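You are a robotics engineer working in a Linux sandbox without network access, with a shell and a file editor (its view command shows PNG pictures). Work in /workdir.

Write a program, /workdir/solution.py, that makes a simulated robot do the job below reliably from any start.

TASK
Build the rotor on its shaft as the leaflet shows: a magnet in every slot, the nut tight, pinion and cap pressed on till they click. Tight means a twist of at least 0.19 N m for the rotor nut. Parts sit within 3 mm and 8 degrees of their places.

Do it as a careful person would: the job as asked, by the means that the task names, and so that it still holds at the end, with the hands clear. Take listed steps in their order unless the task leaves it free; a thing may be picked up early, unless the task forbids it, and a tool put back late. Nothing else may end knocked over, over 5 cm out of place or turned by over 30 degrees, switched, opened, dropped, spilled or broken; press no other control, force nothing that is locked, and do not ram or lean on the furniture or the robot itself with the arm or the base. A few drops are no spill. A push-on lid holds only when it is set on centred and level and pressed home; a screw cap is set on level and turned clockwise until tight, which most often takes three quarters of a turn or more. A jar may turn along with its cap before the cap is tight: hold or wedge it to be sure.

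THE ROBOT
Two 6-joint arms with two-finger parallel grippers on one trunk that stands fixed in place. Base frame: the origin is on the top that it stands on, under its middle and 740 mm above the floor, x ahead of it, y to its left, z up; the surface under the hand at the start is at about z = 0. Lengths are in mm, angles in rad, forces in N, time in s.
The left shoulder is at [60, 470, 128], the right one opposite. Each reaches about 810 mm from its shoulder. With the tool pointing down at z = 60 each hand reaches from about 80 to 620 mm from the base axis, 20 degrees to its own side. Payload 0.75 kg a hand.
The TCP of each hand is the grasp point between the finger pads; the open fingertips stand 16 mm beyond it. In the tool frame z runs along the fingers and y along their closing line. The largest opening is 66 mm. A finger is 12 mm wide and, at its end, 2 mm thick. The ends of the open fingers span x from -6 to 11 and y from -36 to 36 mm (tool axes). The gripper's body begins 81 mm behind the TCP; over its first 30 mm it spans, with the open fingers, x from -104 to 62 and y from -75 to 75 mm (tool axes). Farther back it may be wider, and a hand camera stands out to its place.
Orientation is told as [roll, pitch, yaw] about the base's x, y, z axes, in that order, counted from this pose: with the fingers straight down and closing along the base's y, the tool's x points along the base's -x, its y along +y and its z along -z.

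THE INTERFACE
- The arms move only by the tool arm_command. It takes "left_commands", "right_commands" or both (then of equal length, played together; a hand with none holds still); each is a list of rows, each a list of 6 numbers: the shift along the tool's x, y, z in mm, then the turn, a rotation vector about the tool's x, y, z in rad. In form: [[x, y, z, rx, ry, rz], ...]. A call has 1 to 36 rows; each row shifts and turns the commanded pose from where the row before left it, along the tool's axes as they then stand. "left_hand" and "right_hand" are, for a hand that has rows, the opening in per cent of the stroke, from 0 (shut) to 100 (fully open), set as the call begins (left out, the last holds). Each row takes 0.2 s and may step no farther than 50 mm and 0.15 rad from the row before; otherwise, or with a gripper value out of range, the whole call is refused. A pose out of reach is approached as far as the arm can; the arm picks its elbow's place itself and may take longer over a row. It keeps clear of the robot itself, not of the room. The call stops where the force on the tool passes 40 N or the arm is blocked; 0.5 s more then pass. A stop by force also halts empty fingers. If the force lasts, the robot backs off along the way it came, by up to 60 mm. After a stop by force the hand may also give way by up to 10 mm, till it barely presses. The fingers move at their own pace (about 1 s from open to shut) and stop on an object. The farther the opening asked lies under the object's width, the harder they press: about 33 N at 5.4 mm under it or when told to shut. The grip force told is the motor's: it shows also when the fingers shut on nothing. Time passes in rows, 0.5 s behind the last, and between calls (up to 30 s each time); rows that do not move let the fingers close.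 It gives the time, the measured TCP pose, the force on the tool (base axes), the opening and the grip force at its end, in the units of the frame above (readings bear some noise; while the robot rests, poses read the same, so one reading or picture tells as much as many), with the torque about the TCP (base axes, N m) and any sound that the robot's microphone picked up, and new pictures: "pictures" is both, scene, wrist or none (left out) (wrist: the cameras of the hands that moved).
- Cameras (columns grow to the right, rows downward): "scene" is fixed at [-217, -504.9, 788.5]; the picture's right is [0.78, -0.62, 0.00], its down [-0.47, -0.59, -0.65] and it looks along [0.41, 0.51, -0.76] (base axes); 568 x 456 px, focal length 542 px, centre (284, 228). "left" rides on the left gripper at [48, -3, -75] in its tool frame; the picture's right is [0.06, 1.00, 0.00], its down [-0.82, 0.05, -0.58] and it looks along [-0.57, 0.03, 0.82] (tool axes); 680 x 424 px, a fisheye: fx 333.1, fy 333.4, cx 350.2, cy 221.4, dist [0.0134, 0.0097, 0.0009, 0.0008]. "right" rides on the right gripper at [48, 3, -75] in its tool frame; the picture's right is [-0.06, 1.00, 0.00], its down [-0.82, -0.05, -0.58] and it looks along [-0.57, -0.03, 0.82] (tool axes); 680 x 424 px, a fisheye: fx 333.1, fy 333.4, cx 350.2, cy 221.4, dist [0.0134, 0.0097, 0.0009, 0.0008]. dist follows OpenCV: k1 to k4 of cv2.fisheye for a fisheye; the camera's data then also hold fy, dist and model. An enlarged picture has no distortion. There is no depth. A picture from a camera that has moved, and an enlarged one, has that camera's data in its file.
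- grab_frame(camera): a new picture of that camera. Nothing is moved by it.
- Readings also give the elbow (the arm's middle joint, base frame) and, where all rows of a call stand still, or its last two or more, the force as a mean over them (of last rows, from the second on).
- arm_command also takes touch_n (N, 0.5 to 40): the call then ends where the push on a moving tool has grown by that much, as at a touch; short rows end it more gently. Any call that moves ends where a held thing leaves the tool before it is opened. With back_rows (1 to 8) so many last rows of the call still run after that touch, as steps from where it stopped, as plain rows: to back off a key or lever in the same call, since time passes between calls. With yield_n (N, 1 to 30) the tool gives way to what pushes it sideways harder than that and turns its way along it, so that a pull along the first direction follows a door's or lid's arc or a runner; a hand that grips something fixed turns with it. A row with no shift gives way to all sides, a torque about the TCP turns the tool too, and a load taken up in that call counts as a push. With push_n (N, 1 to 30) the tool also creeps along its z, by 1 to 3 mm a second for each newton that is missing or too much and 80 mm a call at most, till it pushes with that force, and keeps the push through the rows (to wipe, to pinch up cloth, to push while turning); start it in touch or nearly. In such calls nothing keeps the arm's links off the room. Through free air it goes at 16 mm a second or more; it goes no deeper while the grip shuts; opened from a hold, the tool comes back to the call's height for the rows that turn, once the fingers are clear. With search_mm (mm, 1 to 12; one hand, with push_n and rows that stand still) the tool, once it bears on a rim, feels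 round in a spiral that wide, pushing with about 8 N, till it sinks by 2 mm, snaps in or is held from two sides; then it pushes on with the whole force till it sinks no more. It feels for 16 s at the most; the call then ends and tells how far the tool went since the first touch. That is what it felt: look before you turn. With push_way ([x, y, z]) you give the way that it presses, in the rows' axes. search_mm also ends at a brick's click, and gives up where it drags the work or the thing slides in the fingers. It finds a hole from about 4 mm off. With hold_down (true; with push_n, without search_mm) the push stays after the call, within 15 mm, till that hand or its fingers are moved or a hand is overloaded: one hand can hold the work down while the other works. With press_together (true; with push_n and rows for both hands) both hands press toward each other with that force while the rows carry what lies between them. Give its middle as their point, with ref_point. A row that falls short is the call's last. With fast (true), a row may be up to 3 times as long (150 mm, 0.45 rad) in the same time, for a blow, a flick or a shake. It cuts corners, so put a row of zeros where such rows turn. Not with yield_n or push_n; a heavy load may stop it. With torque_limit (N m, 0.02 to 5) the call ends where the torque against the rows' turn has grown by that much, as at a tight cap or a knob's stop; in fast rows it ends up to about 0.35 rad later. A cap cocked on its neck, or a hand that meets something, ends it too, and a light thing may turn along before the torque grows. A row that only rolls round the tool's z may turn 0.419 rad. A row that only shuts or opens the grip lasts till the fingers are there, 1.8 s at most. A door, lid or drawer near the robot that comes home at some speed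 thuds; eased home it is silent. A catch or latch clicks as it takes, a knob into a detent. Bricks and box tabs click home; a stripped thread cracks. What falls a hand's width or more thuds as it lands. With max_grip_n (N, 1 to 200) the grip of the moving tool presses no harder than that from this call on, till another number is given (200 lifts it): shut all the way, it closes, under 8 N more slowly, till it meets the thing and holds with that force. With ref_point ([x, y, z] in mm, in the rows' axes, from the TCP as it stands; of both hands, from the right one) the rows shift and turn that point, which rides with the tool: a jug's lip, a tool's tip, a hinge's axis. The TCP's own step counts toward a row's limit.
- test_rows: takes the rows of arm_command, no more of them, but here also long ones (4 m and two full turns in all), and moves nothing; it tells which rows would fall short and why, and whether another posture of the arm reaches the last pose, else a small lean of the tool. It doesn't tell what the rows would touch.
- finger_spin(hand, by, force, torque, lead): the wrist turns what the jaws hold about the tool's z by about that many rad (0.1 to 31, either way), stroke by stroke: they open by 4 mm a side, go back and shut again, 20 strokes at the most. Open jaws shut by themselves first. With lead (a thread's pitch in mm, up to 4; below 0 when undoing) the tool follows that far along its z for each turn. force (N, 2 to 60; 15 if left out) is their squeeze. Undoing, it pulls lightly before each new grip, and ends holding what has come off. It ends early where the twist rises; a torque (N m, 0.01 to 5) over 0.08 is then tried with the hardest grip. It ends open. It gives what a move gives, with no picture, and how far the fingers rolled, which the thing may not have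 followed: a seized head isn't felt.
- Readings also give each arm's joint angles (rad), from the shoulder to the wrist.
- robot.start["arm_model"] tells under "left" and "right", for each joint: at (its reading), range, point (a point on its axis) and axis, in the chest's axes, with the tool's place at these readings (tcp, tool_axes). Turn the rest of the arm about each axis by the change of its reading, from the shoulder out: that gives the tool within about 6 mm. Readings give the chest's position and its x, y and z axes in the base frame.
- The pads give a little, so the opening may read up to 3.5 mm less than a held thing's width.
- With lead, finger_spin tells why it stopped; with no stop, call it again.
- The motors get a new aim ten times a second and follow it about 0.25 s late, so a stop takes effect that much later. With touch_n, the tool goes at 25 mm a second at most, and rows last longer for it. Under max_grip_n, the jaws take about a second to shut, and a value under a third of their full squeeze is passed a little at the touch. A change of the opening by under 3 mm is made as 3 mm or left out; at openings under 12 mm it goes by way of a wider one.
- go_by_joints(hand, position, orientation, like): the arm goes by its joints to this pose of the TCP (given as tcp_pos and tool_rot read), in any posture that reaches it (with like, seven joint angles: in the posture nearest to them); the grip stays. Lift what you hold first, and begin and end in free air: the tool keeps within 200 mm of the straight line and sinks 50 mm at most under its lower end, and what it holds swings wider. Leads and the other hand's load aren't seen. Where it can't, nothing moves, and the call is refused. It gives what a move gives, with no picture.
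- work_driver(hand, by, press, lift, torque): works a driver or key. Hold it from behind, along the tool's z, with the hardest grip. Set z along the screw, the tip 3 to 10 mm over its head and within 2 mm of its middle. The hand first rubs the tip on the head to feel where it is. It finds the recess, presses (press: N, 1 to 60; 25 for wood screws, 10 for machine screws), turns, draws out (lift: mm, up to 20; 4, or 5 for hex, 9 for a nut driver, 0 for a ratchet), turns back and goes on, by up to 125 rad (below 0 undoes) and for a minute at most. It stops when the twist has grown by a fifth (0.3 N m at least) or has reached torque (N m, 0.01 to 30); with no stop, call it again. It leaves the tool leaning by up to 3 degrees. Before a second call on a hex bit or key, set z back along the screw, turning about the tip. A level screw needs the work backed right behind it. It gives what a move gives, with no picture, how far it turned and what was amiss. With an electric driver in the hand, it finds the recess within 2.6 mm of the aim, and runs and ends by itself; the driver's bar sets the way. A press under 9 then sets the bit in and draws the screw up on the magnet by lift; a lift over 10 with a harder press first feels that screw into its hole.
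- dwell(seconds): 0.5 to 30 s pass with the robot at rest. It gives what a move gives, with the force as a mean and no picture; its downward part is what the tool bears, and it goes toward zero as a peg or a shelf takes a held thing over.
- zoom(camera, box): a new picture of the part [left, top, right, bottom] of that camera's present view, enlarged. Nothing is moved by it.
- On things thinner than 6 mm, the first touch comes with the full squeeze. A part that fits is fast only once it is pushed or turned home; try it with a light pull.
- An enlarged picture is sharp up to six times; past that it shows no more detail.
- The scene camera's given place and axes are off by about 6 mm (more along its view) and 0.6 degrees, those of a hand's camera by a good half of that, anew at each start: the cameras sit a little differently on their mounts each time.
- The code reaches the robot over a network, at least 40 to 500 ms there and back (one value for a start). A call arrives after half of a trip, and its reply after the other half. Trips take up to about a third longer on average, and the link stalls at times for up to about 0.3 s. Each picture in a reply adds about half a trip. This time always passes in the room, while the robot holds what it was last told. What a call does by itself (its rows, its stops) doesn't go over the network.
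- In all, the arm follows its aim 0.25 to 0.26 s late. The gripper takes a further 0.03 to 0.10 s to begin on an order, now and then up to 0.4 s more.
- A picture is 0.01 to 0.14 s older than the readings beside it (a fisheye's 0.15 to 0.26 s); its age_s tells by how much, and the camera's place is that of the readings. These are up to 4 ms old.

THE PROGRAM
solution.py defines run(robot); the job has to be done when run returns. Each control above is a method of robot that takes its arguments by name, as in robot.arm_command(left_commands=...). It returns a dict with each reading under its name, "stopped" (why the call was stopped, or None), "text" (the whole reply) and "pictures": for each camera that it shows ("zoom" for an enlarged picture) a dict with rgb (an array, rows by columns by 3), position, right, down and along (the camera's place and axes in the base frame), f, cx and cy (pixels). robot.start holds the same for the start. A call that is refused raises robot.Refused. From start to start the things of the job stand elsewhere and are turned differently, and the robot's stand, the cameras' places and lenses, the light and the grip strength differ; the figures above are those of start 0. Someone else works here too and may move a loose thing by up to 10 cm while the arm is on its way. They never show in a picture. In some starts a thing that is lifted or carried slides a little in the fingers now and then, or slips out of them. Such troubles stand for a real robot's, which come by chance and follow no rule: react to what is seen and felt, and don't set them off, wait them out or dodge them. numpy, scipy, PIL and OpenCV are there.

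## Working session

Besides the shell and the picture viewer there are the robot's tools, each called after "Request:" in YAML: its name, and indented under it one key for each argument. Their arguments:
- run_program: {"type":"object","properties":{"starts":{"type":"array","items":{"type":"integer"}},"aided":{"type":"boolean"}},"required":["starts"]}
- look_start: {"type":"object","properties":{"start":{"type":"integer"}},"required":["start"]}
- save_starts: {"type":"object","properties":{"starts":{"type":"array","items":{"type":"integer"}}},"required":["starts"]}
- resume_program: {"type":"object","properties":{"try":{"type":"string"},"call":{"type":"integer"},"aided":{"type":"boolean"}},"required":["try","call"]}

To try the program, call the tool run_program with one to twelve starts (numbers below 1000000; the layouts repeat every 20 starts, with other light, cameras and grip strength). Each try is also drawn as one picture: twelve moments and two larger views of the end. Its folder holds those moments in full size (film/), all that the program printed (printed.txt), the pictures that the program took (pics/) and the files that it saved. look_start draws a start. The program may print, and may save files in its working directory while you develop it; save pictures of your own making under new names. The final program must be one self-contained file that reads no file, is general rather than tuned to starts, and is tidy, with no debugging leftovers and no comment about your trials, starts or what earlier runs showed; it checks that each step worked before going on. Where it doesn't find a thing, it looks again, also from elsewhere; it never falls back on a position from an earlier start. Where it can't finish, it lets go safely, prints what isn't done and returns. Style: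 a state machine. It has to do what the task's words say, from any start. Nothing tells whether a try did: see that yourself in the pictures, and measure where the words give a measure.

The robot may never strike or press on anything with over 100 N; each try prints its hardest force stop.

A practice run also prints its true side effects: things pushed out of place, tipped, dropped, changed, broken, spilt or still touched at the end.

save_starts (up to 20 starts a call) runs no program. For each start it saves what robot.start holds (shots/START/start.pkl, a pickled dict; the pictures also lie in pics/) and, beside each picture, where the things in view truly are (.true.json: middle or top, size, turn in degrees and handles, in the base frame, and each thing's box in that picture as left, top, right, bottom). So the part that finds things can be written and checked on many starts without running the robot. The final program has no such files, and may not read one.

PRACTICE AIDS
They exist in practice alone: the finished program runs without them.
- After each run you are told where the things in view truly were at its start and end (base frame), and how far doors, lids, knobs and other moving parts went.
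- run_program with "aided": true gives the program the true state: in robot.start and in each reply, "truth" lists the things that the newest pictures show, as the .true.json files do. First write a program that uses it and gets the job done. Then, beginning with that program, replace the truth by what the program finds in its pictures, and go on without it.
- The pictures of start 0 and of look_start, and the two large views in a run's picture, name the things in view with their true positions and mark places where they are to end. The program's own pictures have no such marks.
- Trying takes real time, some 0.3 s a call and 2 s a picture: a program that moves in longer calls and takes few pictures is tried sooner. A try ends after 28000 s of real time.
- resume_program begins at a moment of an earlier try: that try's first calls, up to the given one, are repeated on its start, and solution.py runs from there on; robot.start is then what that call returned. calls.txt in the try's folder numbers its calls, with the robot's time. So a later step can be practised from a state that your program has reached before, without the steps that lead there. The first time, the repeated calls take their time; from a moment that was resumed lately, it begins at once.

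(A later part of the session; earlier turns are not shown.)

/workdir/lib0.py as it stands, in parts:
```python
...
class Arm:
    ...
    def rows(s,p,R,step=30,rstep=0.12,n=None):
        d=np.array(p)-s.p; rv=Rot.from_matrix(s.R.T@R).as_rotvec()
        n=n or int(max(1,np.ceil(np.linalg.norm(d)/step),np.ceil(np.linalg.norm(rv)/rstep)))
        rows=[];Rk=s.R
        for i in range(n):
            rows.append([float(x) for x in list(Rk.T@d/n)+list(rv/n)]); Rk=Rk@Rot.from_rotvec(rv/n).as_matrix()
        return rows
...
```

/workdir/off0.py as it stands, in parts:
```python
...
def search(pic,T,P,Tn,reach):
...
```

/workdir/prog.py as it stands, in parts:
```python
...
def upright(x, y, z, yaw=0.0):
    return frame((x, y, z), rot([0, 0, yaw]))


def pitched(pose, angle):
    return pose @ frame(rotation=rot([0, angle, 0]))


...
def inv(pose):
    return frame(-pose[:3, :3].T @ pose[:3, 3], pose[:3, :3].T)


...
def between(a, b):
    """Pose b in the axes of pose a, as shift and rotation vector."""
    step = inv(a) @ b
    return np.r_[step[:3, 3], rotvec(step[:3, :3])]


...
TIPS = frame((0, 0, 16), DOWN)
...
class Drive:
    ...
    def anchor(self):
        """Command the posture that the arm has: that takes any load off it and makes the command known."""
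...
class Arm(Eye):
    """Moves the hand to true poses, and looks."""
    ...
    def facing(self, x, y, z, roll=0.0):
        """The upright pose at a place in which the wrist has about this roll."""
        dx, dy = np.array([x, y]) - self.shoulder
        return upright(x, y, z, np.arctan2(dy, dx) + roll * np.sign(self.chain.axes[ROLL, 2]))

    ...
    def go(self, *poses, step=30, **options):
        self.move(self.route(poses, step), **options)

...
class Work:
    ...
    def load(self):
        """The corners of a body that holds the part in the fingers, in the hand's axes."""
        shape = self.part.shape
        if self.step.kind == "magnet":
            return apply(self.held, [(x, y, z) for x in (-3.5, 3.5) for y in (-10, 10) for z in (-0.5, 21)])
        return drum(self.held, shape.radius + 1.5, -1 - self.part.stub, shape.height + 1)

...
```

```bash
cd /workdir && cat src/g_hand.py devrun.py build.py rec.py ed.py cl.sh sm.py show.py defaults.txt
```

```text
# ---------------------------------------------------------------- an arm that is told true poses

# The hand's body as boxes in its own axes: x from, x to, half width, height of the underside.
BODY = [(-62, -30, 25, 84), (-20, 20, 75, 86), (-30, 60, 45, 100), (60, 115, 25, 104)]
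EXACT = [0.03] * 3 + [3e-4] * 3
SCALES = (0.92, 0.96, 1.0, 1.04, 1.08)
FINE_SCALES = (0.96, 0.98, 1.0, 1.02, 1.04)


def clearance(hand, opening, posts):
    """The least distance of a hand from upright posts (x, y, radius, top)."""
    fingers = [(-8.4 - 0.2 * top, 1.7 + 0.3 * top, opening / 2 + 1.6 + 0.45 * top, foot)
               for foot, top in ((0, 8), (8, 20), (20, 45), (45, 70))]
    low, high, half, under = np.array(fingers + BODY, float).T[..., None]
    x, y = ((posts[:, :2] - hand[:2, 3]) @ rot([0, 0, yaw_of(hand)])[:2, :2]).T
    x = x - under * np.tan(between(upright(0, 0, 0, yaw_of(hand)), hand)[4])
    beside = np.hypot(np.maximum(np.maximum(low - x, x - high), 0), np.maximum(np.abs(y) - half, 0)) - posts[:, 2]
    return np.maximum(beside, hand[2, 3] + under - posts[:, 3]).min()


def drum(pose, radius, foot, top):
    """The corners of an upright cylinder."""
    return apply(pose, np.vstack([arc(radius, z, count=24)[:, :3] for z in (foot, top)]))


class Arm(Eye):
    """Moves the hand to true poses, and looks."""

    def __init__(self, robot, side):
        super().__init__(robot, side)
        self.sign = 1 if side == "left" else -1
        self.shoulder = self.chain.points[0, :2]
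        self.wide = Picture(robot.start["pictures"][side])
        self.hub = np.array([200.0, 150.0 * self.sign])
        self.parking = upright(230, 380 * self.sign, 264, -self.sign * np.pi / 2)

    def posture(self, pose):
        joints = self.chain.posture(pose) - self.offsets
        joints[ROLL] = wrap(joints[ROLL])
        if self.chain.room(joints) < 0:
            raise Trouble("a pose is out of reach")
        return joints

    def facing(self, x, y, z, roll=0.0):
        """The upright pose at a place in which the wrist has about this roll."""
        dx, dy = np.array([x, y]) - self.shoulder
        return upright(x, y, z, np.arctan2(dy, dx) + roll * np.sign(self.chain.axes[ROLL, 2]))

    def comfort(self, poses, opening, posts):
        """How much room the hand and the joints have in the tightest of these poses, up to 25."""
        try:
            rooms = [150 * self.chain.room(self.posture(pose)) for pose in poses]
        except Trouble:
            return -np.inf
        return min(25, *rooms, *(clearance(pose, opening, posts) for pose in poses))

    def route(self, poses, step):
        path = [self.joints]
        for pose in poses:
            path += self.chain.line(path[-1], self.posture(pose), step)
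        return path[1:]

    def move(self, path, **options):
        if not self.follow(path, **options):
            raise Trouble("the %s arm was stopped" % self.side)

    def go(self, *poses, step=30, **options):
        self.move(self.route(poses, step), **options)

    def travel(self, goal, height, posts, **options):
        """Go to a pose at a safe height: straight, or by way of the hub where the hand can turn freely."""
        now = self.hand()
        first, last = (raised(pose, max(height - pose[2, 3], 0)) for pose in (now, goal))
        level = max(height, min(first[2, 3], last[2, 3]))
        turn = [self.facing(*self.hub, level, joints[ROLL]) for joints in (self.joints, self.posture(goal))]
        best = (-np.inf, None)
        for middle in ([], turn):
            with suppress(Trouble):
                path = self.route(([first] if first[2, 3] > now[2, 3] + 2 else []) + middle + [last], 30)
                rooms = [clearance(self.hand(joints), self.width, posts) for joints in path]
                room = min(min(rooms) - min(rooms[0], rooms[-1], 25), -2)
                best = max(best, (room, path), key=lambda pair: pair[0])
        if best[1] is None:
            raise Trouble("there is no way to a pose")
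        down = self.chain.line(best[1][-1], self.posture(goal), 20) if last[2, 3] > goal[2, 3] else []
        self.move(best[1] + down, **options)

    def park(self, height, posts):
        self.travel(self.parking, height, posts)

    def set_fingers(self, opening, **options):
        self.command([[0] * 6], opening, **options)

    def unfingered(self, picture):
        for body in finger_bodies(self.width):
            picture.cover(apply(inv(self.mount), body))
        return picture

    def look(self, points, fingers_too=False):
        """An enlarged picture that holds these points of the bench, as far as they are in view."""
        size = np.array(self.wide.rgb.shape[1::-1])
        pixels = np.clip(self.wide.project(apply(inv(self.camera()), points)), 0, size)
        side = int(np.clip(np.ptp(pixels, axis=0).max(), 114, size[1]))
        corner = np.clip((pixels.min(0) + pixels.max(0) - side) / 2, 0, size - side).astype(int)
        reply = self.robot.zoom(camera=self.side, box=[*corner.tolist(), *(corner + side).tolist()])
        picture = self.develop(reply["pictures"]["zoom"])
        return picture if fingers_too else self.unfingered(picture)

    def glance(self):
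        """The camera's whole view."""
        picture = self.unfingered(self.develop(self.robot.grab_frame(camera=self.side)["pictures"][self.side]))
        cv2.circle(picture.clear, tuple(picture.centre.astype(int).tolist()), 480, 0, 220)
        return picture

    def find_fingertips(self):
        shape = fingers(self.width)
        picture = self.look(apply(self.hand(), shape.edges[:, :3] * [2, 1.25, 1]), fingers_too=True)
        return self.measure(picture, shape, HELD, np.eye(4), [0.05] * 3 + [1e-3] * 3, 9, 0, SCALES) is not None
# dev-only harness: logs, overlays, checkpoints
import sys,os,pickle,json,time,glob,traceback,io,re
import numpy as np,cv2
import prog as P
np.set_printoptions(suppress=True, precision=2, linewidth=200)
CFG=json.load(open('/workdir/cfg.json'))
class Proxy:
    def __init__(s,robot): s._r=robot; s.start=robot.start; s.Refused=robot.Refused; s.n=0; s.L=[]; s.clock=0
    def __getattr__(s,name):
        if name.startswith('_'): raise AttributeError(name)
        f=getattr(s._r,name)
        def g(**k):
            try: r=f(**k)
            except s.Refused as e: log('REFUSED',name,str(e)[:300]); raise
            s.n+=1; s.clock=r.get('clock',s.clock)
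            s.L.append((s.n,name,k,{a:b for a,b in r.items() if a!='pictures'}))
            extra=[l for l in r['text'].split('\n') if not re.match(r'(clock|left_|right_|chest |stops so far|(left|right) joints allow)',l) and l.strip()]
            if name not in('zoom','grab_frame') and (extra or r['stopped']): log('  TEXT',name,r['stopped'],' | '.join(extra)[:500])
            return r
        return g
R=None;OUT=None
def log(*a): print('%4d %6.1f'%(R.n,R.clock),*a,file=OUT,flush=True)
def overlay(pic,shape,pose,text):
    im=pic.rgb.copy(); im[pic.clear==0]=(im[pic.clear==0]*0.8+[30,0,0]).astype(np.uint8)
    e=shape.shown(shape.edges,P.inv(pose)[:3,3])
    for u in pic.project(P.apply(pose,e[:,:3])):
        if np.abs(u).max()<3000: cv2.circle(im,tuple(np.round(u*16).astype(int).tolist()),26,(255,0,255),-1,cv2.LINE_AA,4)
    cv2.putText(im,text,(5,28),0,0.85,(0,0,0),5); cv2.putText(im,text,(5,28),0,0.85,(255,255,255),2)
    return im
class Pk(pickle.Pickler):
    def persistent_id(s,o): return 'robot' if o is R else None
class Up(pickle.Unpickler):
    def persistent_load(s,i): return R
def patch():
    os.makedirs('m',exist_ok=True); os.makedirs('ck',exist_ok=True)
    m0=P.Eye.measure; F0=P.Fit; last=[]; cnt=[0]
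    def Fit(*a): f=F0(*a); last.append(f); return f
    P.Fit=Fit
    def measure(s,pic,shape,base,place,own,*a,**k):
        h0=s.hand(); fx=s.fixture.copy(); state={x:np.copy(getattr(s,x)) for x in('offsets','mount','fixture','doubt')}
        last.clear(); r=m0(s,pic,shape,base,place,own,*a,**k); f=max(last,key=lambda f:f.quality-0.005*f.surprise); cnt[0]+=1
        sur=f.surprise; d=P.between(P.inv(fx)@h0,P.inv(s.fixture)@s.hand())
        name='%04d_%03d'%(R.n,cnt[0])
        log('  see',name[5:],s.side[0],base,'r%g'%shape.radius,'q%.2f v%.2f s%.0f'%(f.quality,f.seen,sur),'FAIL' if r is None else 'hand%s own%s'%(np.r_[d[:3],d[3:]*1e3].round(1),np.r_[(r-place)[:3,3],P.rotvec(r[:3,:3]@place[:3,:3].T)*1e3].round(1)))
        cv2.imwrite('m/%s.jpg'%name,overlay(pic,shape,f.pose,'%s q%.2f s%.0f'%(name,f.quality,sur))[...,::-1])
        d={x:y for x,y in pic.__dict__.items() if x not in('smooth','rgb','clear')}
        pickle.dump(dict(pic=d,png=cv2.imencode('.png',pic.rgb)[1],clear=cv2.imencode('.png',pic.clear)[1],state=state,side=s.side,shape=shape,base=base,place=place,own=own,a=a,k=k,r=r,pose=f.pose,width=s.width,chain=s.chain),open('m/%s.pkl'%name,'wb'))
        return r
    P.Eye.measure=measure
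    f0=P.Drive.follow
    def follow(s,path,*a,**k):
        j=s.joints; r=f0(s,path,*a,**k); e=s.joints-path[-1]
        if CFG.get('moves'): log('   mv',s.side[0],len(path),'way',np.sign(np.round(path[-1]-(path[-2] if len(path)>1 else j),4)).astype(int),'miss',(e*1e3).round().astype(int),(s.chain.motion(s.joints)[1]@e)[:3].round(1),'' if r else 'SHORT')
        R.L.append((R.n,'follow',dict(side=s.side,start=j,path=path,end=s.joints,sag=s.more_sag.copy(),play=s.more_play.copy(),weight=s.weight,free=k.get('free',True)),{}))
        return r
    P.Drive.follow=follow
    B0=P.BenchMap.__init__
    def binit(s,*a,**k): B0(s,*a,**k); cv2.imwrite('m/map%04d.jpg'%R.n,np.clip(s.image,0,255).astype(np.uint8)[...,::-1])
    P.BenchMap.__init__=binit
    T0=P.Trouble.__init__
    def tinit(s,*a):
        T0(s,*a)
        if 'out of reach' not in str(a): log('TROUBLE',*a)
    P.Trouble.__init__=tinit
    for name in P.STATES:
        def wrap(name,f):
            def g(s):
                Pk(open('ck/%04d_%s_%d.pkl'%(R.n,name,s.done),'wb')).dump((name,s))
                if CFG.get('stop') and [name,s.done]==CFG['stop']: log('stop'); return None
                log(name.upper(),s.done,P.STEPS[s.done].kind if s.done<len(P.STEPS) else '')
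                try: return f(s)
                finally:
                    for x in('miss','sunk','short','check','note'):
                        if x in s.__dict__: v=s.__dict__.pop(x); log('  =',x,np.round(v,3) if isinstance(v,(float,np.ndarray)) else v)
            return g
        setattr(P.Job,name,wrap(name,getattr(P.Job,name)))
def run(robot):
    global R,OUT
    R=Proxy(robot); OUT=open('out.txt','w'); patch()
    try:
        if CFG.get('resume'):
            f=CFG['resume']; R.n=int(os.path.basename(f)[:4]); state,job=Up(open('/workdir/'+f,'rb')).load()
            for o in (job,*job.arms.values()):
                for k,v in eval(open('/workdir/defaults.txt').read()).items(): o.__dict__.setdefault(k,v)
            if CFG.get('exec'): exec(open('/workdir/'+CFG['exec']).read(),dict(P.__dict__,job=job,log=log,R=R))
            else: job.run(CFG.get('state') or state)
        else: P.Job(R).run()
    except Exception as e:
        log(traceback.format_exc()[-1200:]); print('crash',repr(e)[:100])
    finally: pickle.dump(R.L,open('log.pkl','wb'))
# build.py final | build.py key=value ...   (dev)
import sys,glob,json,re
src=''.join(open(f).read() for f in sorted(glob.glob('/workdir/src/[a-y]_*.py')))
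compile(src,'prog','exec')
if sys.argv[1:]==['final']: open('/workdir/solution.py','w').write(src); print(len(src.split('\n')),'lines')
else:
    states=re.findall(r'    def (\w+)\(self\):',src[src.index('- states'):])
    open('/workdir/prog.py','w').write(src+'\nSTATES=%r\n'%states)
    cfg={}
    for a in sys.argv[1:]:
        k,v=a.split('=')
        if k=='stop': v=[v.split(',')[0],int(v.split(',')[1])]
        if k=='resume': v=sorted(glob.glob(v))[0]; print(v)
        cfg[k]=v
    json.dump(cfg,open('/workdir/cfg.json','w'))
    open('/workdir/solution.py','w').write("import sys\nsys.path.insert(0,'/workdir')\nimport devrun\ndef run(robot): devrun.run(robot)\n")
# offline: saved measurements
import sys,pickle,glob,time; sys.path.insert(0,'/workdir')
import subprocess
from prog import *
import prog
from off0 import save
from devrun import overlay
np.set_printoptions(suppress=True, precision=2, linewidth=200)
def rec(f):
    d=pickle.load(open(f,'rb')); p=Picture.__new__(Picture); p.__dict__.update(d['pic']); p.rgb=cv2.imdecode(d['png'],1); p.clear=cv2.imdecode(d['clear'],0)
    p.smooth=cv2.GaussianBlur(p.rgb.astype(np.float32),(0,0),0.9); d['p']=p; d['f']=f
    e=Eye.__new__(Eye); e.chain=d['chain']; e.side=d['side']; e.joints=p.joints; e.width=d['width']; e.__dict__.update({k:v.copy() for k,v in d['state'].items()}); d['e']=e
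    return d
def recs(run,*ns,base=None,radius=None,height=None):
    for f in sorted(glob.glob('/workdir/runs/%s*/m/*.pkl'%run)):
        if ns and int(f[-7:-4]) not in ns: continue
        if base or radius or height:
            d=pickle.load(open(f,'rb'))
            if (base and d['base']!=base) or (radius and d['shape'].radius!=radius) or (height and d['shape'].height!=height): continue
        yield rec(f)
def bundle(items,build,params,slacks=(1.0,0.5,0.3),prior=None):
    """items: dicts with p,pose; build(params,item)->(list of edge arrays, posts)"""
    from scipy.optimize import least_squares
    names=list(params); x=np.array([params[k] for k in names],float); poses=[d['pose'] for d in items]
    for slack in slacks:
        obs=[]
        for d,T in zip(items,poses):
            G,posts=build(dict(zip(names,x)),d); E=np.vstack(G); gid=np.concatenate([[i]*len(g) for i,g in enumerate(G)])
            sh=Shape(1,1,0,[E],posts=posts); E2=sh.shown(np.c_[E,np.arange(len(E))],inv(T)[:3,3]); idx=E2[:,8].astype(int); p=d['p']
            px=p.project(apply(T,E2[:,:3])); al=p.project(apply(T,E2[:,:3]+.1*E2[:,3:6]))-px; n=al[:,::-1]*[1,-1]/np.linalg.norm(al,axis=1,keepdims=True)
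            sc=p.focal[0]/apply(T,E2[:,:3])[:,2]; reach=np.maximum(slack*sc,1.5)
            use=p.sees(px[:,None]+(reach+2)[:,None,None]*n[:,None]*np.array([[-1],[1]])).all(1)
            off,found=edge_offsets(p,px[use],n[use],E2[use,6],reach[use])
            obs.append((idx[use][found],(px[use]+off[:,None]*n[use])[found],n[use][found],sc[use][found],gid[idx[use]],found))
        def res(v,split=False):
            R=[]
            for i,(d,T,(idx,px,n,sc,_,_)) in enumerate(zip(items,poses,obs)):
                E=np.vstack(build(dict(zip(names,v[:len(x)])),d)[0]); w=v[len(x)+6*i:len(x)+6*i+6]
                R.append(((px-d['p'].project(apply(T@nudge(w),E[idx,:3])))*n).sum(1)/sc)
            if split: return R
            if prior: R+=[between(d['pose'],T@nudge(v[len(x)+6*i:len(x)+6*i+6]))/prior*0.1 for i,(d,T) in enumerate(zip(items,poses))]
            return np.concatenate(R+[(v[:len(x)]-x)*0.01])
        v0=np.r_[x,np.zeros(6*len(items))]; N=[len(o[0]) for o in obs]; S=np.zeros((len(res(v0)),len(v0)),bool); S[:,:len(x)]=1; a=0
        for i,n in enumerate(N): S[a:a+n,len(x)+6*i:len(x)+6*i+6]=1; a+=n
        if prior:
            for i in range(len(N)): S[a:a+6,len(x)+6*i:len(x)+6*i+6]=1; a+=6
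        from scipy.optimize._numdiff import approx_derivative,group_columns
        g=group_columns(S); v=v0
        for it in range(5):
            r=res(v); J=approx_derivative(res,v,method='2-point',abs_step=1e-5,sparsity=(S,g)).toarray(); w=1/(1+(r/(0.25*slack))**2); w[sum(N):]=1
            H=(J.T*w)@J; v=v-np.linalg.solve(H,J.T@(w*r))
        R=res(v,True); x=v[:len(x)]; poses=[T@nudge(v[len(x)+6*i:len(x)+6*i+6]) for i,T in enumerate(poses)]
    sd=np.sqrt(np.diag(np.linalg.inv(H)))[:len(x)]*0.08
    print(' '.join('%s=%.2f(%.2f)'%t for t in zip(names,x,sd)))
    gid=np.concatenate([o[4] for o in obs]); fo=np.concatenate([o[5] for o in obs]); R=np.concatenate(R)
    print(' | '.join('g%d n%d f%.2f ok%.2f'%(g,(gid==g).sum(),fo[gid==g].mean(),(np.abs(R[gid[fo]==g])<.12).sum()/(gid==g).sum()) for g in np.unique(gid)))
    return dict(zip(names,x)),poses
_F=prog.Fit; FITS=[]
def _Fit(*a): f=_F(*a); FITS.append(f); return f
prog.Fit=_Fit
def redo(d,shape=None,own=None,*a,place=None,**k):
    FITS.clear(); e=d['e']; e.__dict__.update({k:v.copy() for k,v in d['state'].items()}); h=e.hand()
    r=e.measure(d['p'],shape or d['shape'],d['base'],d['place'] if place is None else place,d['own'] if own is None else own,*(a or d['a']),**(k or d['k']))
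    f=max(FITS,key=lambda f:f.quality-0.005*f.surprise); f.move=between(h,e.hand()); f.result=r; return f
# tiny edit helper
def ed(name,*pairs):
    import glob
    p=glob.glob('/workdir/src/%s_*.py'%name)[0]; s=open(p).read()
    for a,b in zip(pairs[::2],pairs[1::2]):
        if isinstance(a,tuple):
            i=s.index(a[0]); j=s.index(a[1],i+1) if a[1] else len(s); s=s[:i]+b+s[j:]
        else:
            assert s.count(a)==1,(s.count(a),a); s=s.replace(a,b)
    open(p,'w').write(s)
#!/bin/bash
# cl.sh RUN from to : compact log
awk -v a=${2:-0} -v b=${3:-99999} '$1+0>=a && $1+0<=b && $1 ~ /^[0-9]+$/' runs/$1*/out.txt | grep -v "${X:- mv }\|FIND\|CHOOSE\|RELEASE\|Traceback" | sed 's/  */ /g; s/\. / /g; s/\.\]/]/g; s/-0 /0 /g; s/-0\]/0]/g; s/\[ /[/g' | cut -c1-${W:-190}
# sm.py RUN : one line per step
import sys,glob,re
for f in sorted(glob.glob('/workdir/runs/'+sys.argv[1]+'*/out.txt')):
    print(f.split('/')[-2]); line=''; cur=None; lo=int(sys.argv[2]) if len(sys.argv)>2 else 0
    for l in open(f):
        w=l.split()
        if len(w)<3 or not w[0].isdigit():
            if 'Error' in l or 'Trouble:' in l: line+=' !!'+l.strip()[:150]
            continue
        if w[2].isupper() and len(w)>3 and w[3].isdigit():
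            if w[3]!=cur:
                if line and int(cur)>=lo: print(line)
                cur=w[3]; line=' %s %s @%s/%ds'%(w[3],w[4][:3] if len(w)>4 else '',w[0],float(w[1]))
            if w[2] not in 'CHOOSE FIND PICK CARRY ENTER LOWER SCREW TIGHTEN INSPECT PREPARE': line+=' %s@%s'%(w[2],w[0])
        elif w[2]=='=':
            v=[float(x) for x in re.findall(r'-?\d+\.?\d*(?:e-?\d+)?',' '.join(w[4:]))]
            if w[3]=='miss': line+=' m(%.1f,%.1f)'%tuple(v)
            elif w[3]=='check': line+=' z%.1f'%v[2] if v else ' NOCHECK'
            elif w[3]=='note': line+=' ['+' '.join(w[4:])+']'
            else: line+=' %s%.0f'%(w[3][:2],v[0])
        elif w[2]=='see' and w[-1]=='FAIL': line+=' F%s:%s%s'%(w[3],w[5][0],w[7][1:])
        elif w[2] in('TROUBLE','TEXT','REFUSED'): line+=' <%s:%s>'%(w[0],' '.join(w[3:])[:70])
    print(line)
# show.py RUNGLOB cols size n n n ... -> /tmp/a.png (measure overlays by number)
import sys,glob,cv2,numpy as np
from off0 import save
ims=[]
for run in sorted(glob.glob('/workdir/runs/'+sys.argv[1]+'*')):
  for n in sys.argv[4:]:
    for f in sorted(glob.glob(run+'/m/'+('map*' if n=='map' else '*_%03d'%int(n))+'.jpg')):
        im=cv2.imread(f)[...,::-1]; s=int(sys.argv[3]); ims.append(cv2.resize(im,(s,s*im.shape[0]//im.shape[1]),interpolation=cv2.INTER_AREA))
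save(ims,'/tmp/a.png',int(sys.argv[2]))
{}
```

```bash
cd /workdir && python3 sm.py 031 && ./cl.sh 031_start32 620 720 | head -80
```

```text
031_start31
 0 rin @0/0s m(0.2,-0.2) su8 F017:h0.74 sh1 z-0.1
 1 cor @61/146s F022:h0.20 m(0.3,0.6) su7 F027:h0.78 sh1 z-0.1
 2 mag @79/185s m(-0.5,0.1) su4 F036:h0.64 sh5 z0.6
 3 mag @98/228s m(-0.1,0.6) su10 F045:h0.62 sh7 z-0.1
 4 mag @115/265s m(0.5,-0.0) su10 F054:h0.61 sh3 z0.3
 5 mag @133/303s m(0.3,0.1) su8 F067:h0.65 sh6 z0.3
 6 mag @159/360s m(-0.6,0.0) su11 F076:h0.61 sh3 z2.7 PRESS@180 z-1.3
 7 mag @190/429s m(-0.0,-0.2) su12 F088:h0.64 sh4 z0.0
 8 cor @214/482s m(-0.2,0.1) su8 sh1 z0.2
 9 mag @234/531s m(-0.4,-0.2) su10 F105:h0.74 sh7 z0.1
 10 mag @255/577s m(-0.3,-0.0) su10 F114:h0.52 F115:h0.69 sh10 z0.4
 11 mag @274/618s m(0.2,0.3) su9 F124:h0.57 sh7 z5.1 PRESS@294 z0.5
 12 mag @304/680s m(-0.3,-0.2) su9 F134:h0.64 sh8 z3.3 PRESS@326 z2.5 PRESS@334 z2.4 PRESS@341 z1.8 PRESS@348 <352:arm_command stopped in row 6 (right hand): the force on the tool passe> z1.6 PRESS@355 <360:arm_command stopped in row 6 (right hand): the force on the tool passe> z1.5
 13 mag @363/799s m(-0.1,0.1) su9 F148:h0.50 F149:h0.49 sh14 z1.8 PRESS@383 z-0.4
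 14 mag @391/860s m(0.1,-0.4) su9 F159:h0.72 sh8 z0.5
 15 rin @412/906s m(0.3,0.2) su7 F168:h0.68 F169:h0.70 F170:h0.68 F171:h0.67 F172:h0.20 F173:h0.32 <431:the ring does not show in the fingers> RECOVER@431 m(-0.5,0.4) su8 F178:h0.70 sh1 z0.2
 16 nut @447/982s m(0.4,-0.3) su7 sh6 <506:arm_command stopped in row 27 (left hand): the torque grew by the amou> [[0.16, 0.3, 0.3, 0.32, 0.34, 0.35, 0.34, 0.37, 0.42]] z0.3
 17 pin @520/1113s m(-0.1,-0.2) su11 sh1 z1.0 PRESS@550 <562:arm_command None heard: snap> z-0.3
 18 bea @565/1203s <570:the fingers missed the bearing> RECOVER@570 SURVEY@572 m(0.1,-0.2) su2 sh7 z7.1 PRESS@601 z0.3
 19 cap @610/1298s m(0.0,-0.1) su8 sh1 z1.5 PRESS@631 <635:arm_command None heard: snap> z0.5
 20  @638/1359s FINISH@638
031_start32
 0 rin @0/0s m(-0.2,0.1) su7 F019:h0.59 F020:h0.68 F021:h0.68 F022:h0.69 F023:h0.17 F024:h0.44 <61:the ring does not show in the fingers> RECOVER@61 m(0.2,-0.2) su8 F029:h0.52 F030:h0.65 F031:h0.64 F032:h0.65 F033:h0.20 F034:h0.39 <77:the ring does not show in the fingers> RECOVER@77 m(0.1,-0.3) su7 F039:h0.41 F040:h0.66 F041:h0.66 F042:h0.66 F043:h0.18 F044:h0.34 <91:the ring does not show in the fingers> RECOVER@91 <94:arm_command stopped in row 5 (left hand): the held thing left the tool> <94:the left arm was stopped> RECOVER@94 F045:f0.21 F046:f0.20 F047:f0.19 F048:f0.10 F049:f0.12 <106:the ring is not on its seat> RECOVER@106 SURVEY@107 m(-0.1,0.5) su8 F056:h0.70 sh1 z-0.0
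 1 cor @135/258s m(-0.4,-0.2) su7 F065:h0.76 sh0 z-0.1
 2 mag @153/296s m(-0.3,-0.3) su8 sh9 z0.2
 3 mag @181/358s m(-0.3,0.1) su10 F082:h0.64 sh7 z0.3
 4 mag @199/391s F087:h0.64 F090:h0.61 m(0.3,0.3) su9 F093:h0.78 sh7 z-0.2
 5 mag @221/431s m(0.2,0.1) su3 m(-0.4,-0.1) su6 F106:h0.60 sh6 z2.4 PRESS@256 z-1.1
 6 mag @266/509s m(-0.2,-0.2) su7 sh11 z-0.1
 7 mag @289/562s F122:h0.78 m(-0.2,0.2) su8 F125:h0.79 sh10 z0.4
 8 cor @310/603s m(0.1,-0.6) su8 sh0 z-0.6
 9 mag @338/660s m(0.6,-0.0) su9 F144:h0.77 sh11 z0.1
 10 mag @363/713s m(-0.1,0.1) su13 F153:h0.62 sh6 z0.1
 11 mag @384/752s m(-0.2,0.3) su12 F164:h0.67 sh7 z-0.2
 12 mag @408/793s m(0.4,0.2) su9 F175:h0.75 sh11 z2.3 PRESS@433 z1.8 PRESS@446 z3.1 PRESS@454 z1.3
 13 mag @461/886s m(-0.1,-0.3) su8 F187:h0.69 sh9 z0.2
 14 mag @483/928s m(-0.1,0.1) su11 F196:h0.56 sh10 z0.2
 15 rin @501/962s m(-0.2,-0.5) su9 sh1 z-0.3
 16 nut @523/1015s m(0.2,0.4) su6 sh7 <579:arm_command stopped in row 26 (left hand): the torque grew by the amou> [[0.1, 0.27, 0.34, 0.34, 0.38, 0.37]] z0.5
 17 pin @590/1123s m(-0.6,0.2) su9 sh1 z1.4 PRESS@619 <625:arm_command None heard: snap> z0.0
 18 bea @628/1192s m(0.1,-0.5) su2 F242:h0.20 F243:h0.49 F244:h0.36 F245:h0.38 F246:h0.27 F247:h0.30 <650:the bearing does not show in the fingers> RECOVER@650 F248:h0.14 m(0.1,0.3) su1 <666:the bearing is not in the fingers> RECOVER@666 F255:f0.23 F256:f0.36 F257:f0.30 F258:f0.92 F259:f0.44 <678:the bearing is not on its seat> RECOVER@678 SURVEY@679 F260:b0.07 SURVEY@691 F261:b0.07 SURVEY@701 F262:b0.07 SURVEY@714 F263:b0.06 SURVEY@726 F264:b0.07 SURVEY@736 F265:b0.08 SURVEY@746 <755:there is no way to a pose> RECOVER@755 SURVEY@756 F266:b0.07 SURVEY@767 <767:no bearing is to be found> GIVE_UP@767 FINISH@769
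031_start33
 0 rin @0/0s m(0.3,0.2) su7 F019:h0.70 F020:h0.70 F021:h0.70 F022:h0.70 F023:h0.70 F024:h0.30 <68:the ring does not show in the fingers> RECOVER@68 m(0.5,0.6) su10 F029:h0.70 F030:h0.70 F031:h0.70 F032:h0.70 F033:h0.70 F034:h0.32 <80:the ring does not show in the fingers> RECOVER@80 m(0.2,0.1) su11 F039:h0.68 F040:h0.69 F041:h0.69 F042:h0.69 F043:h0.68 F044:h0.35 <93:the ring does not show in the fingers> RECOVER@93 m(-0.6,0.1) su7 F049:h0.61 F050:h0.61 F051:h0.61 F052:h0.61 F053:h0.61 F054:h0.28 <105:the ring does not show in the fingers> RECOVER@105 m(-0.4,0.1) su7 F059:h0.70 F060:h0.70 F061:h0.70 F062:h0.70 F063:h0.70 F064:h0.70 <117:the ring does not show in the fingers> RECOVER@117 F065:h0.40 m(0.3,0.6) su9 F070:h0.61 F071:h0.61 F072:h0.61 F073:h0.61 F074:h0.61 F075:h0.32 <129:the ring does not show in the fingers> RECOVER@129 m(0.1,0.2) su6 F082:h0.69 F083:h0.69 F084:h0.69 F085:h0.69 F086:h0.69 F087:h0.42 <144:the ring does not show in the fingers> RECOVER@144 <146:arm_command stopped in row 12 (left hand): the held thing left the too> <146:the left arm was stopped> RECOVER@146 z0.3
 1 cor @150/326s m(-0.5,-0.1) su0 m(-0.4,0.3) su8 F101:h0.72 sh0 z-0.1
 2 mag @180/396s <184:arm_command None right hand out of reach, approached as far as the arm> <184:the right arm was stopped> RECOVER@184 SURVEY@185 <196:arm_command None right hand out of reach, approached as far as the arm> <196:the right arm was stopped> RECOVER@196 SURVEY@197 <208:arm_command None right hand out of reach, approached as far as the arm> <208:the right arm was stopped> RECOVER@208 SURVEY@209 m(0.2,0.1) su9 F115:h0.64 sh7 z-0.2
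 3 mag @245/536s m(-0.0,-0.3) su8 F124:h0.60 sh6 z0.4
 4 mag @261/567s m(0.3,-0.4) su8 F133:h0.70 sh7 z0.2
 5 mag @277/598s m(0.0,0.2) su9 F142:h0.60 sh6 z-0.1
 6 mag @294/632s m(0.0,-0.2) su5 F152:h0.64 sh7 z-0.1
 7 mag @319/692s m(0.4,0.3) su8 F161:h0.64 sh8 z0.3
 8 cor @335/724s F165:b0.02 SURVEY@340 m(0.2,-0.5) su7 sh2 z0.2
 9 mag @386/835s m(0.1,0.5) su8 F183:h0.72 sh7 z0.1
 10 mag @405/878s m(0.2,-0.5) su10 F192:h0.55 F193:h0.69 sh2 z0.3
 11 mag @424/915s m(-0.2,0.2) su10 F202:h0.72 sh7 z-0.2
 12 mag @443/951s m(-0.3,-0.1) su9 F211:h0.56 sh8 z-0.3
 13 mag @461/986s F215:h0.78 F217:h0.71 m(0.4,0.6) su9 F224:h0.62 sh8 z-0.3
 14 mag @488/1042s SURVEY@488 <500:arm_command None right hand out of reach, approached as far as the arm> <500:the right arm was stopped> RECOVER@500 SURVEY@501 <512:arm_command None right hand out of reach, approached as far as the arm> <512:the right arm was stopped> RECOVER@512 SURVEY@513 SURVEY@522 SURVEY@530 <542:arm_command None right hand out of reach, approached as far as the arm> <542:the right arm was stopped> RECOVER@542 SURVEY@543 <554:arm_command None right hand out of reach, approached as far as the arm> <554:the right arm was stopped> RECOVER@554 SURVEY@555 SURVEY@564 SURVEY@572 <572:no magnet is to be found> GIVE_UP@572 FINISH@574
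 625 1189.1 TEXT arm_command None heard: snap
 626 1189.9 INSPECT 17 pinion
 628 1192.1 see 235 r fixture r10.5 q0.97 v0.98 s0 hand[0 -0.2 0.1 -0.4 -0.3 -0.4] own[0.1 0 0 2.4 0.1 3.9]
 628 1192.1 = check [0.05 0.03 0.04 0 0 0 ]
 631 1202.6 see 236 l bench r15 q0.87 v1.00 s0 hand[-1 -0.9 -1.4 -4.3 3 2.8] own[3.6 3.6 0 0.2 -0.2 0 ]
 631 1202.6 PICK 18 bearing
 638 1214.2 see 237 l hand r15 q0.95 v0.84 s9 hand[0 0 0 0 0 -0.1] own[0.7 0 0.7 1.3 -1.7 -14.2]
 638 1214.2 CARRY 18 bearing
 640 1219.8 see 238 l hand r15 q0.93 v0.82 s0 hand[0 0 0 0 0 0] own[0 0 0.1 0.4 0 -4.1]
 640 1219.8 see 239 l fixture r59 q0.98 v0.64 s1 hand[1.4 0.3 1.9 -0.3 -7.9 -0.2] own[0 0 0 0 0 0]
 640 1219.8 ENTER 18 bearing
 646 1228.8 see 240 l hand r15 q0.92 v0.82 s0 hand[0 0 0 0 0 0] own[0 0 0 0.1 0.2 -0.9]
 646 1228.8 see 241 l fixture r59 q0.90 v0.51 s5 hand[0.2 -0.5 0 0.2 3.6 -1.1] own[0 0 0 0.1 0 0 ]
 647 1231.5 = miss [0.12 -0.52]
 647 1231.5 = sunk 1.982
 647 1231.5 LOWER 18 bearing
 650 1237.0 see 242 l hand r15 q0.20 v0.83 s1 FAIL
 650 1237.0 see 243 l hand r15 q0.49 v0.80 s10 FAIL
 650 1237.0 see 244 l hand r15 q0.36 v0.84 s2 FAIL
 650 1237.0 see 245 l hand r15 q0.38 v0.89 s15 FAIL
 650 1237.0 see 246 l hand r15 q0.27 v0.85 s1 FAIL
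 650 1237.0 see 247 l hand r15 q0.30 v0.79 s7 FAIL
 650 1237.0 TROUBLE the bearing does not show in the fingers
 650 1237.0 RECOVER 18 bearing
 652 1241.0 CARRY 18 bearing
 654 1243.1 see 248 l hand r15 q0.14 v0.83 s23 FAIL
 654 1243.1 see 249 l hand r15 q0.95 v0.78 s10 hand[0 0 0 0 0 0] own[0.8 -0.1 7.7 -0.2 56.2 0.4]
 654 1243.1 see 250 l fixture r59 q0.76 v0.65 s2 hand[0.1 0.1 -0.3 0.5 -0.6 -3.2] own[0 0 0 -0.1 0 0 ]
 654 1243.1 ENTER 18 bearing
 660 1252.2 see 251 l hand r15 q0.95 v0.78 s0 hand[0 0 0 0 0 0] own[0 0 0 -0.1 0.4 0.9]
 660 1252.2 see 252 l fixture r59 q0.75 v0.49 s2 hand[0.5 -0.4 0 -1.4 0.7 0.5] own[0 0 0 0.1 0 0 ]
 663 1255.8 see 253 l hand r15 q0.96 v0.79 s0 hand[0 0 0 0 0 0] own[0 0.1 0 -0.1 0.2 0.9]
 663 1255.8 see 254 l fixture r59 q0.74 v0.49 s1 hand[-0.1 0.1 0.1 0 0.5 0.1] own[0 0 0 0 0.1 0 ]
 664 1258.5 = miss [0.09 0.26]
 664 1258.5 = sunk 1.274
 664 1258.5 LOWER 18 bearing
 666 1264.1 TROUBLE the bearing is not in the fingers
 666 1264.1 RECOVER 18 bearing
 668 1266.4 INSPECT 18 bearing
 670 1268.6 see 255 l fixture r15 q0.23 v1.00 s8 FAIL
 672 1271.5 see 256 l fixture r15 q0.36 v1.00 s15 FAIL
 674 1273.4 see 257 l fixture r15 q0.30 v1.00 s6 FAIL
 676 1275.5 see 258 l fixture r15 q0.92 v1.00 s84 FAIL
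 678 1277.7 see 259 l fixture r15 q0.44 v1.00 s6 FAIL
 678 1277.7 TROUBLE the bearing is not on its seat
 678 1277.7 RECOVER 18 bearing
 679 1278.8 SURVEY 18 bearing
 691 1304.7 see 260 r bench r15 q0.07 v1.00 s1 FAIL
 691 1304.7 SURVEY 18 bearing
 701 1324.5 see 261 r bench r15 q0.07 v1.00 s0 FAIL
 701 1324.5 SURVEY 18 bearing
 714 1355.1 see 262 r bench r15 q0.07 v1.00 s1 FAIL
 714 1355.1 SURVEY 18 bearing
```

```bash
cd /workdir && W=400 ./cl.sh 031_start33 178 212 | grep -v "see" | head -30; python3 - <<'E'
import pickle,numpy as np
np.set_printoptions(suppress=True,precision=3)
L=pickle.load(open('runs/031_start33/log.pkl','rb'))
for n,name,k,r in L:
    if n in(183,184,196,500,542) and name=='arm_command': print(n,r['right_tcp_pos'],r['right_tool_rot'],r['right_joint angles'],r['right_elbow'],r['right_width'])
    if n in(184,) and name=='arm_command': print(r['text'])
E
ls runs/031_start33/ck | sed -n 12,40p | tr '\n' ' '
```

```text
 178 393.7 = short 0.077
 178 393.7 INSPECT 1 core
 180 396.1 = check [0.01 0.03 -0.11 0 0 0 ]
 183 409.6 PICK 2 magnet
 184 412.2 TEXT arm_command None right hand out of reach, approached as far as the arm can: row 6 (row 6: the arm would meet the robot's body; short by 7.0 mm and 0.0 rad)
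 184 412.2 TROUBLE the right arm was stopped
 184 412.2 RECOVER 2 magnet
 185 413.2 SURVEY 2 magnet
 195 434.2 PICK 2 magnet
 196 436.8 TEXT arm_command None right hand out of reach, approached as far as the arm can: row 6 (row 6: the arm would meet the robot's body; short by 8.0 mm and 0.0 rad)
 196 436.8 TROUBLE the right arm was stopped
 196 436.8 RECOVER 2 magnet
 197 437.8 SURVEY 2 magnet
 207 459.2 PICK 2 magnet
 208 462.0 TEXT arm_command None right hand out of reach, approached as far as the arm can: row 7 (row 7: the arm would meet the robot's body; short by 8.0 mm and 0.0 rad)
 208 462.0 TROUBLE the right arm was stopped
 208 462.0 RECOVER 2 magnet
 209 463.0 SURVEY 2 magnet
184 [76.1, -321.2, 45.2] [0.042, 0.007, 1.993] [1.421, -0.485, 0.0, 2.686, 0.037, 0.97, -0.593] [46.9, -555.9, 421.1] 28.1
clock: 412.2
left_tcp_pos: [232.7, 382.4, 281.6]
left_tool_rot: [0.03, 0.01, -1.539]
left_wrist_force: [-0.5, -0.5, -1.3]
left_ft_torque: [0.03, -0.17, 0.05]
left_width: 66.1
left_gripper_force: 0.1
left_joint angles: [0.494, -0.539, 0.0, 1.89, -0.024, 1.772, -1.052]
left_elbow: [-30.8, 519.1, 416.0]
right_tcp_pos: [76.1, -321.2, 45.2]
right_tool_rot: [0.042, 0.007, 1.993]
right_wrist_force: [0.9, 0.6, 6.7]
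right_ft_torque: [-0.26, 0.08, -0.03]
right_width: 28.1
right_gripper_force: 0.0
right_joint angles: [1.421, -0.485, 0.0, 2.686, 0.037, 0.97, -0.593]
right_elbow: [46.9, -555.9, 421.1]
right hand out of reach, approached as far as the arm can: row 6 (row 6: the arm would meet the robot's body; short by 7.0 mm and 0.0 rad)
right joints allow a turn about the tool's z of: [1.396, 0.0]
chest position: [0.1, -0.0, 127.9]
chest axes: [[1.0, 0.0, 0.0], [0.0, 1.0, 0.0], [0.0, 0.0, 1.0]]
196 [76.5, -320.3, 42.9] [0.038, 0.002, 1.985] [1.419, -0.48, 0.0, 2.69, 0.038, 0.955, -0.588] [47.0, -555.0, 421.9] 28.1
500 [76.5, -319.8, 41.9] [0.042, 0.002, 1.992] [1.417, -0.473, 0.0, 2.691, 0.042, 0.949, -0.6] [47.1, -553.0, 421.8] 27.8
542 [77.5, -320.0, 42.9] [0.04, 0.001, 1.995] [1.412, -0.478, 0.0, 2.69, 0.038, 0.955, -0.606] [47.1, -554.0, 422.0] 27.8
0080_recover_0.pkl 0082_carry_0.pkl 0084_enter_0.pkl 0090_lower_0.pkl 0093_recover_0.pkl 0095_carry_0.pkl 0097_enter_0.pkl 0102_lower_0.pkl 0105_recover_0.pkl 0107_carry_0.pkl 0109_enter_0.pkl 0114_lower_0.pkl 0117_recover_0.pkl 0119_carry_0.pkl 0121_enter_0.pkl 0124_lower_0.pkl 0129_recover_0.pkl 0131_carry_0.pkl 0133_enter_0.pkl 0141_lower_0.pkl 0144_recover_0.pkl 0146_recover_0.pkl 0148_inspect_0.pkl 0150_choose_1.pkl 0150_find_1.pkl 0152_pick_1.pkl 0156_carry_1.pkl 0159_enter_1.pkl 0167_carry_1.pkl # NOTES (dev only)
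```

```bash
cd /workdir && python3 build.py >/dev/null; cat > solution.py <<'E'
import sys; sys.path.insert(0,'/workdir')
from prog import *
def run(robot):
    out=open('out.txt','w')
    a=Arm(robot,'right'); a.go(a.facing(200,-300,200),opening=28); a.anchor()
    def test(poses):
        o=a.order; rows=[]
        for p in poses:
            p=p@inv(TIPS); s=between(o,p); rows.append([float(x) for x in s]); o=p
        return robot.test_rows(right_commands=rows)
    first=True
    for az in (1.45,0.6):
     for z,pitch in ((19,0),(19,0.3),(19,-0.3),(3,0)):
      line=[]
      for roll in (0,0.5,1.0,1.57,2.1,2.7,-0.5,-1.0,-1.57,-2.1,-2.7):
        d=np.array([np.cos(az),np.sin(az)])
        P=lambda r,z=z: pitched(upright(*(a.shoulder+r*d),z,az+roll),pitch)
        rs=list(range(250,95,-5))
        r=test([P(250,100)]+[P(x) for x in rs])
        if first: print({k:v for k,v in r.items() if k!='pictures'},file=out); first=False
        m=re.search(r'row (\d+)',r['text'])
        line.append('%.1f:%s%s'%(roll,rs[int(m.group(1))-2] if m else '-', 'b' if "body" in r['text'] else '?'))
      print(az,z,pitch,' '.join(line),file=out,flush=True)
E
```

```text
(no output)
```

Request:
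run_program:
  starts: [33]

```text
start 33: the program ran to its end; ended at 33 s after 91 calls; force stops 0; side effects: none; picture: runs/032_start33/film.png
truly, at the start (base frame, mm): brass end ring middle [99.0, 15.0, 4.0], turned -171.0 degrees; brass end ring middle [54.0, 104.0, 4.0], turned 154.0 degrees; slotted rotor core middle [199.0, 91.0, 10.0], turned 134.0 degrees; slotted rotor core middle [198.0, 213.0, 10.0], turned -169.0 degrees; rotor magnet middle [2.0, -152.0, 16.0], turned -66.0 degrees; rotor magnet middle [17.0, -185.0, 16.0], turned -66.0 degrees; rotor magnet middle [32.0, -218.0, 16.0], turned -66.0 degrees; rotor magnet middle [47.0, -250.0, 16.0], turned -66.0 degrees; rotor magnet middle [62.0, -283.0, 16.0], turned -66.0 degrees; rotor magnet middle [77.0, -316.0, 16.0], turned -66.0 degrees; rotor magnet middle [63.0, -125.0, 16.0], turned -66.0 degrees; rotor magnet middle [77.0, -157.0, 16.0], turned -66.0 degrees; rotor magnet middle [92.0, -190.0, 16.0], turned -66.0 degrees; rotor magnet middle [107.0, -223.0, 16.0], turned -66.0 degrees; rotor magnet middle [122.0, -256.0, 16.0], turned -66.0 degrees; rotor magnet middle [137.0, -289.0, 16.0], turned -66.0 degrees
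truly, at the end (base frame, mm): brass end ring middle [99.0, 15.0, 4.0], turned -171.0 degrees; brass end ring middle [54.0, 104.0, 4.0], turned 154.0 degrees; slotted rotor core middle [199.0, 91.0, 10.0], turned 134.0 degrees; slotted rotor core middle [198.0, 213.0, 10.0], turned -169.0 degrees; rotor magnet middle [2.0, -152.0, 16.0], turned -66.0 degrees; rotor magnet middle [17.0, -185.0, 16.0], turned -66.0 degrees; rotor magnet middle [32.0, -218.0, 16.0], turned -66.0 degrees; rotor magnet middle [47.0, -250.0, 16.0], turned -66.0 degrees; rotor magnet middle [62.0, -283.0, 16.0], turned -66.0 degrees; rotor magnet middle [77.0, -316.0, 16.0], turned -66.0 degrees; rotor magnet middle [63.0, -125.0, 16.0], turned -66.0 degrees; rotor magnet middle [77.0, -157.0, 16.0], turned -66.0 degrees; rotor magnet middle [92.0, -190.0, 16.0], turned -66.0 degrees; rotor magnet middle [107.0, -223.0, 16.0], turned -66.0 degrees; rotor magnet middle [122.0, -256.0, 16.0], turned -66.0 degrees; rotor magnet middle [137.0, -289.0, 16.0], turned -66.0 degrees
```

```bash
cd /workdir && cut -c1-700 runs/032_start33/out.txt
```

```text
{'stopped': None, 'text': "right hand would fall short: row 26, 27, 28, 29, 30, 31, 32 (row 26: the arm would meet the robot's body; short by 7.0 mm and 0.0 rad; no clear posture reaches the last pose from here)", 'right hand would fall short': "row 26, 27, 28, 29, 30, 31, 32 (row 26: the arm would meet the robot's body; short by 7.0 mm and 0.0 rad; no clear posture reaches the last pose from here)"}
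1.45 19 0 0.0:130b 0.5:145b 1.0:150b 1.6:145b 2.1:150b 2.7:100? -0.5:140b -1.0:150b -1.6:145b -2.1:145b -2.7:145b
1.45 19 0.3 0.0:110b 0.5:130b 1.0:140b 1.6:145b 2.1:160b 2.7:100? -0.5:120b -1.0:130b -1.6:140b -2.1:155b -2.7:180b
1.45 19 -0.3 0.0:180b 0.5:165b 1.0:155b 1.6:140b 2.1:130b 2.7:100? -0.5:175b -1.0:160b -1.6:145b -2.1:140b -2.7:125b
1.45 3 0 0.0:130b 0.5:145b 1.0:150b 1.6:145b 2.1:150b 2.7:100? -0.5:140b -1.0:150b -1.6:145b -2.1:145b -2.7:145b
0.6 19 0 0.0:135b 0.5:155b 1.0:160b 1.6:150b 2.1:160b 2.7:145b -0.5:150b -1.0:160b -1.6:150b -2.1:160b -2.7:150b
0.6 19 0.3 0.0:120b 0.5:130b 1.0:150b 1.6:150b 2.1:170b 2.7:185b -0.5:130b -1.0:145b -1.6:150b -2.1:170b -2.7:180b
0.6 19 -0.3 0.0:155b 0.5:170b 1.0:170b 1.6:150b 2.1:145b 2.7:125b -0.5:170b -1.0:170b -1.6:150b -2.1:145b -2.7:125b
0.6 3 0 0.0:135b 0.5:155b 1.0:160b 1.6:155b 2.1:160b 2.7:150b -0.5:155b -1.0:160b -1.6:155b -2.1:160b -2.7:150b
```

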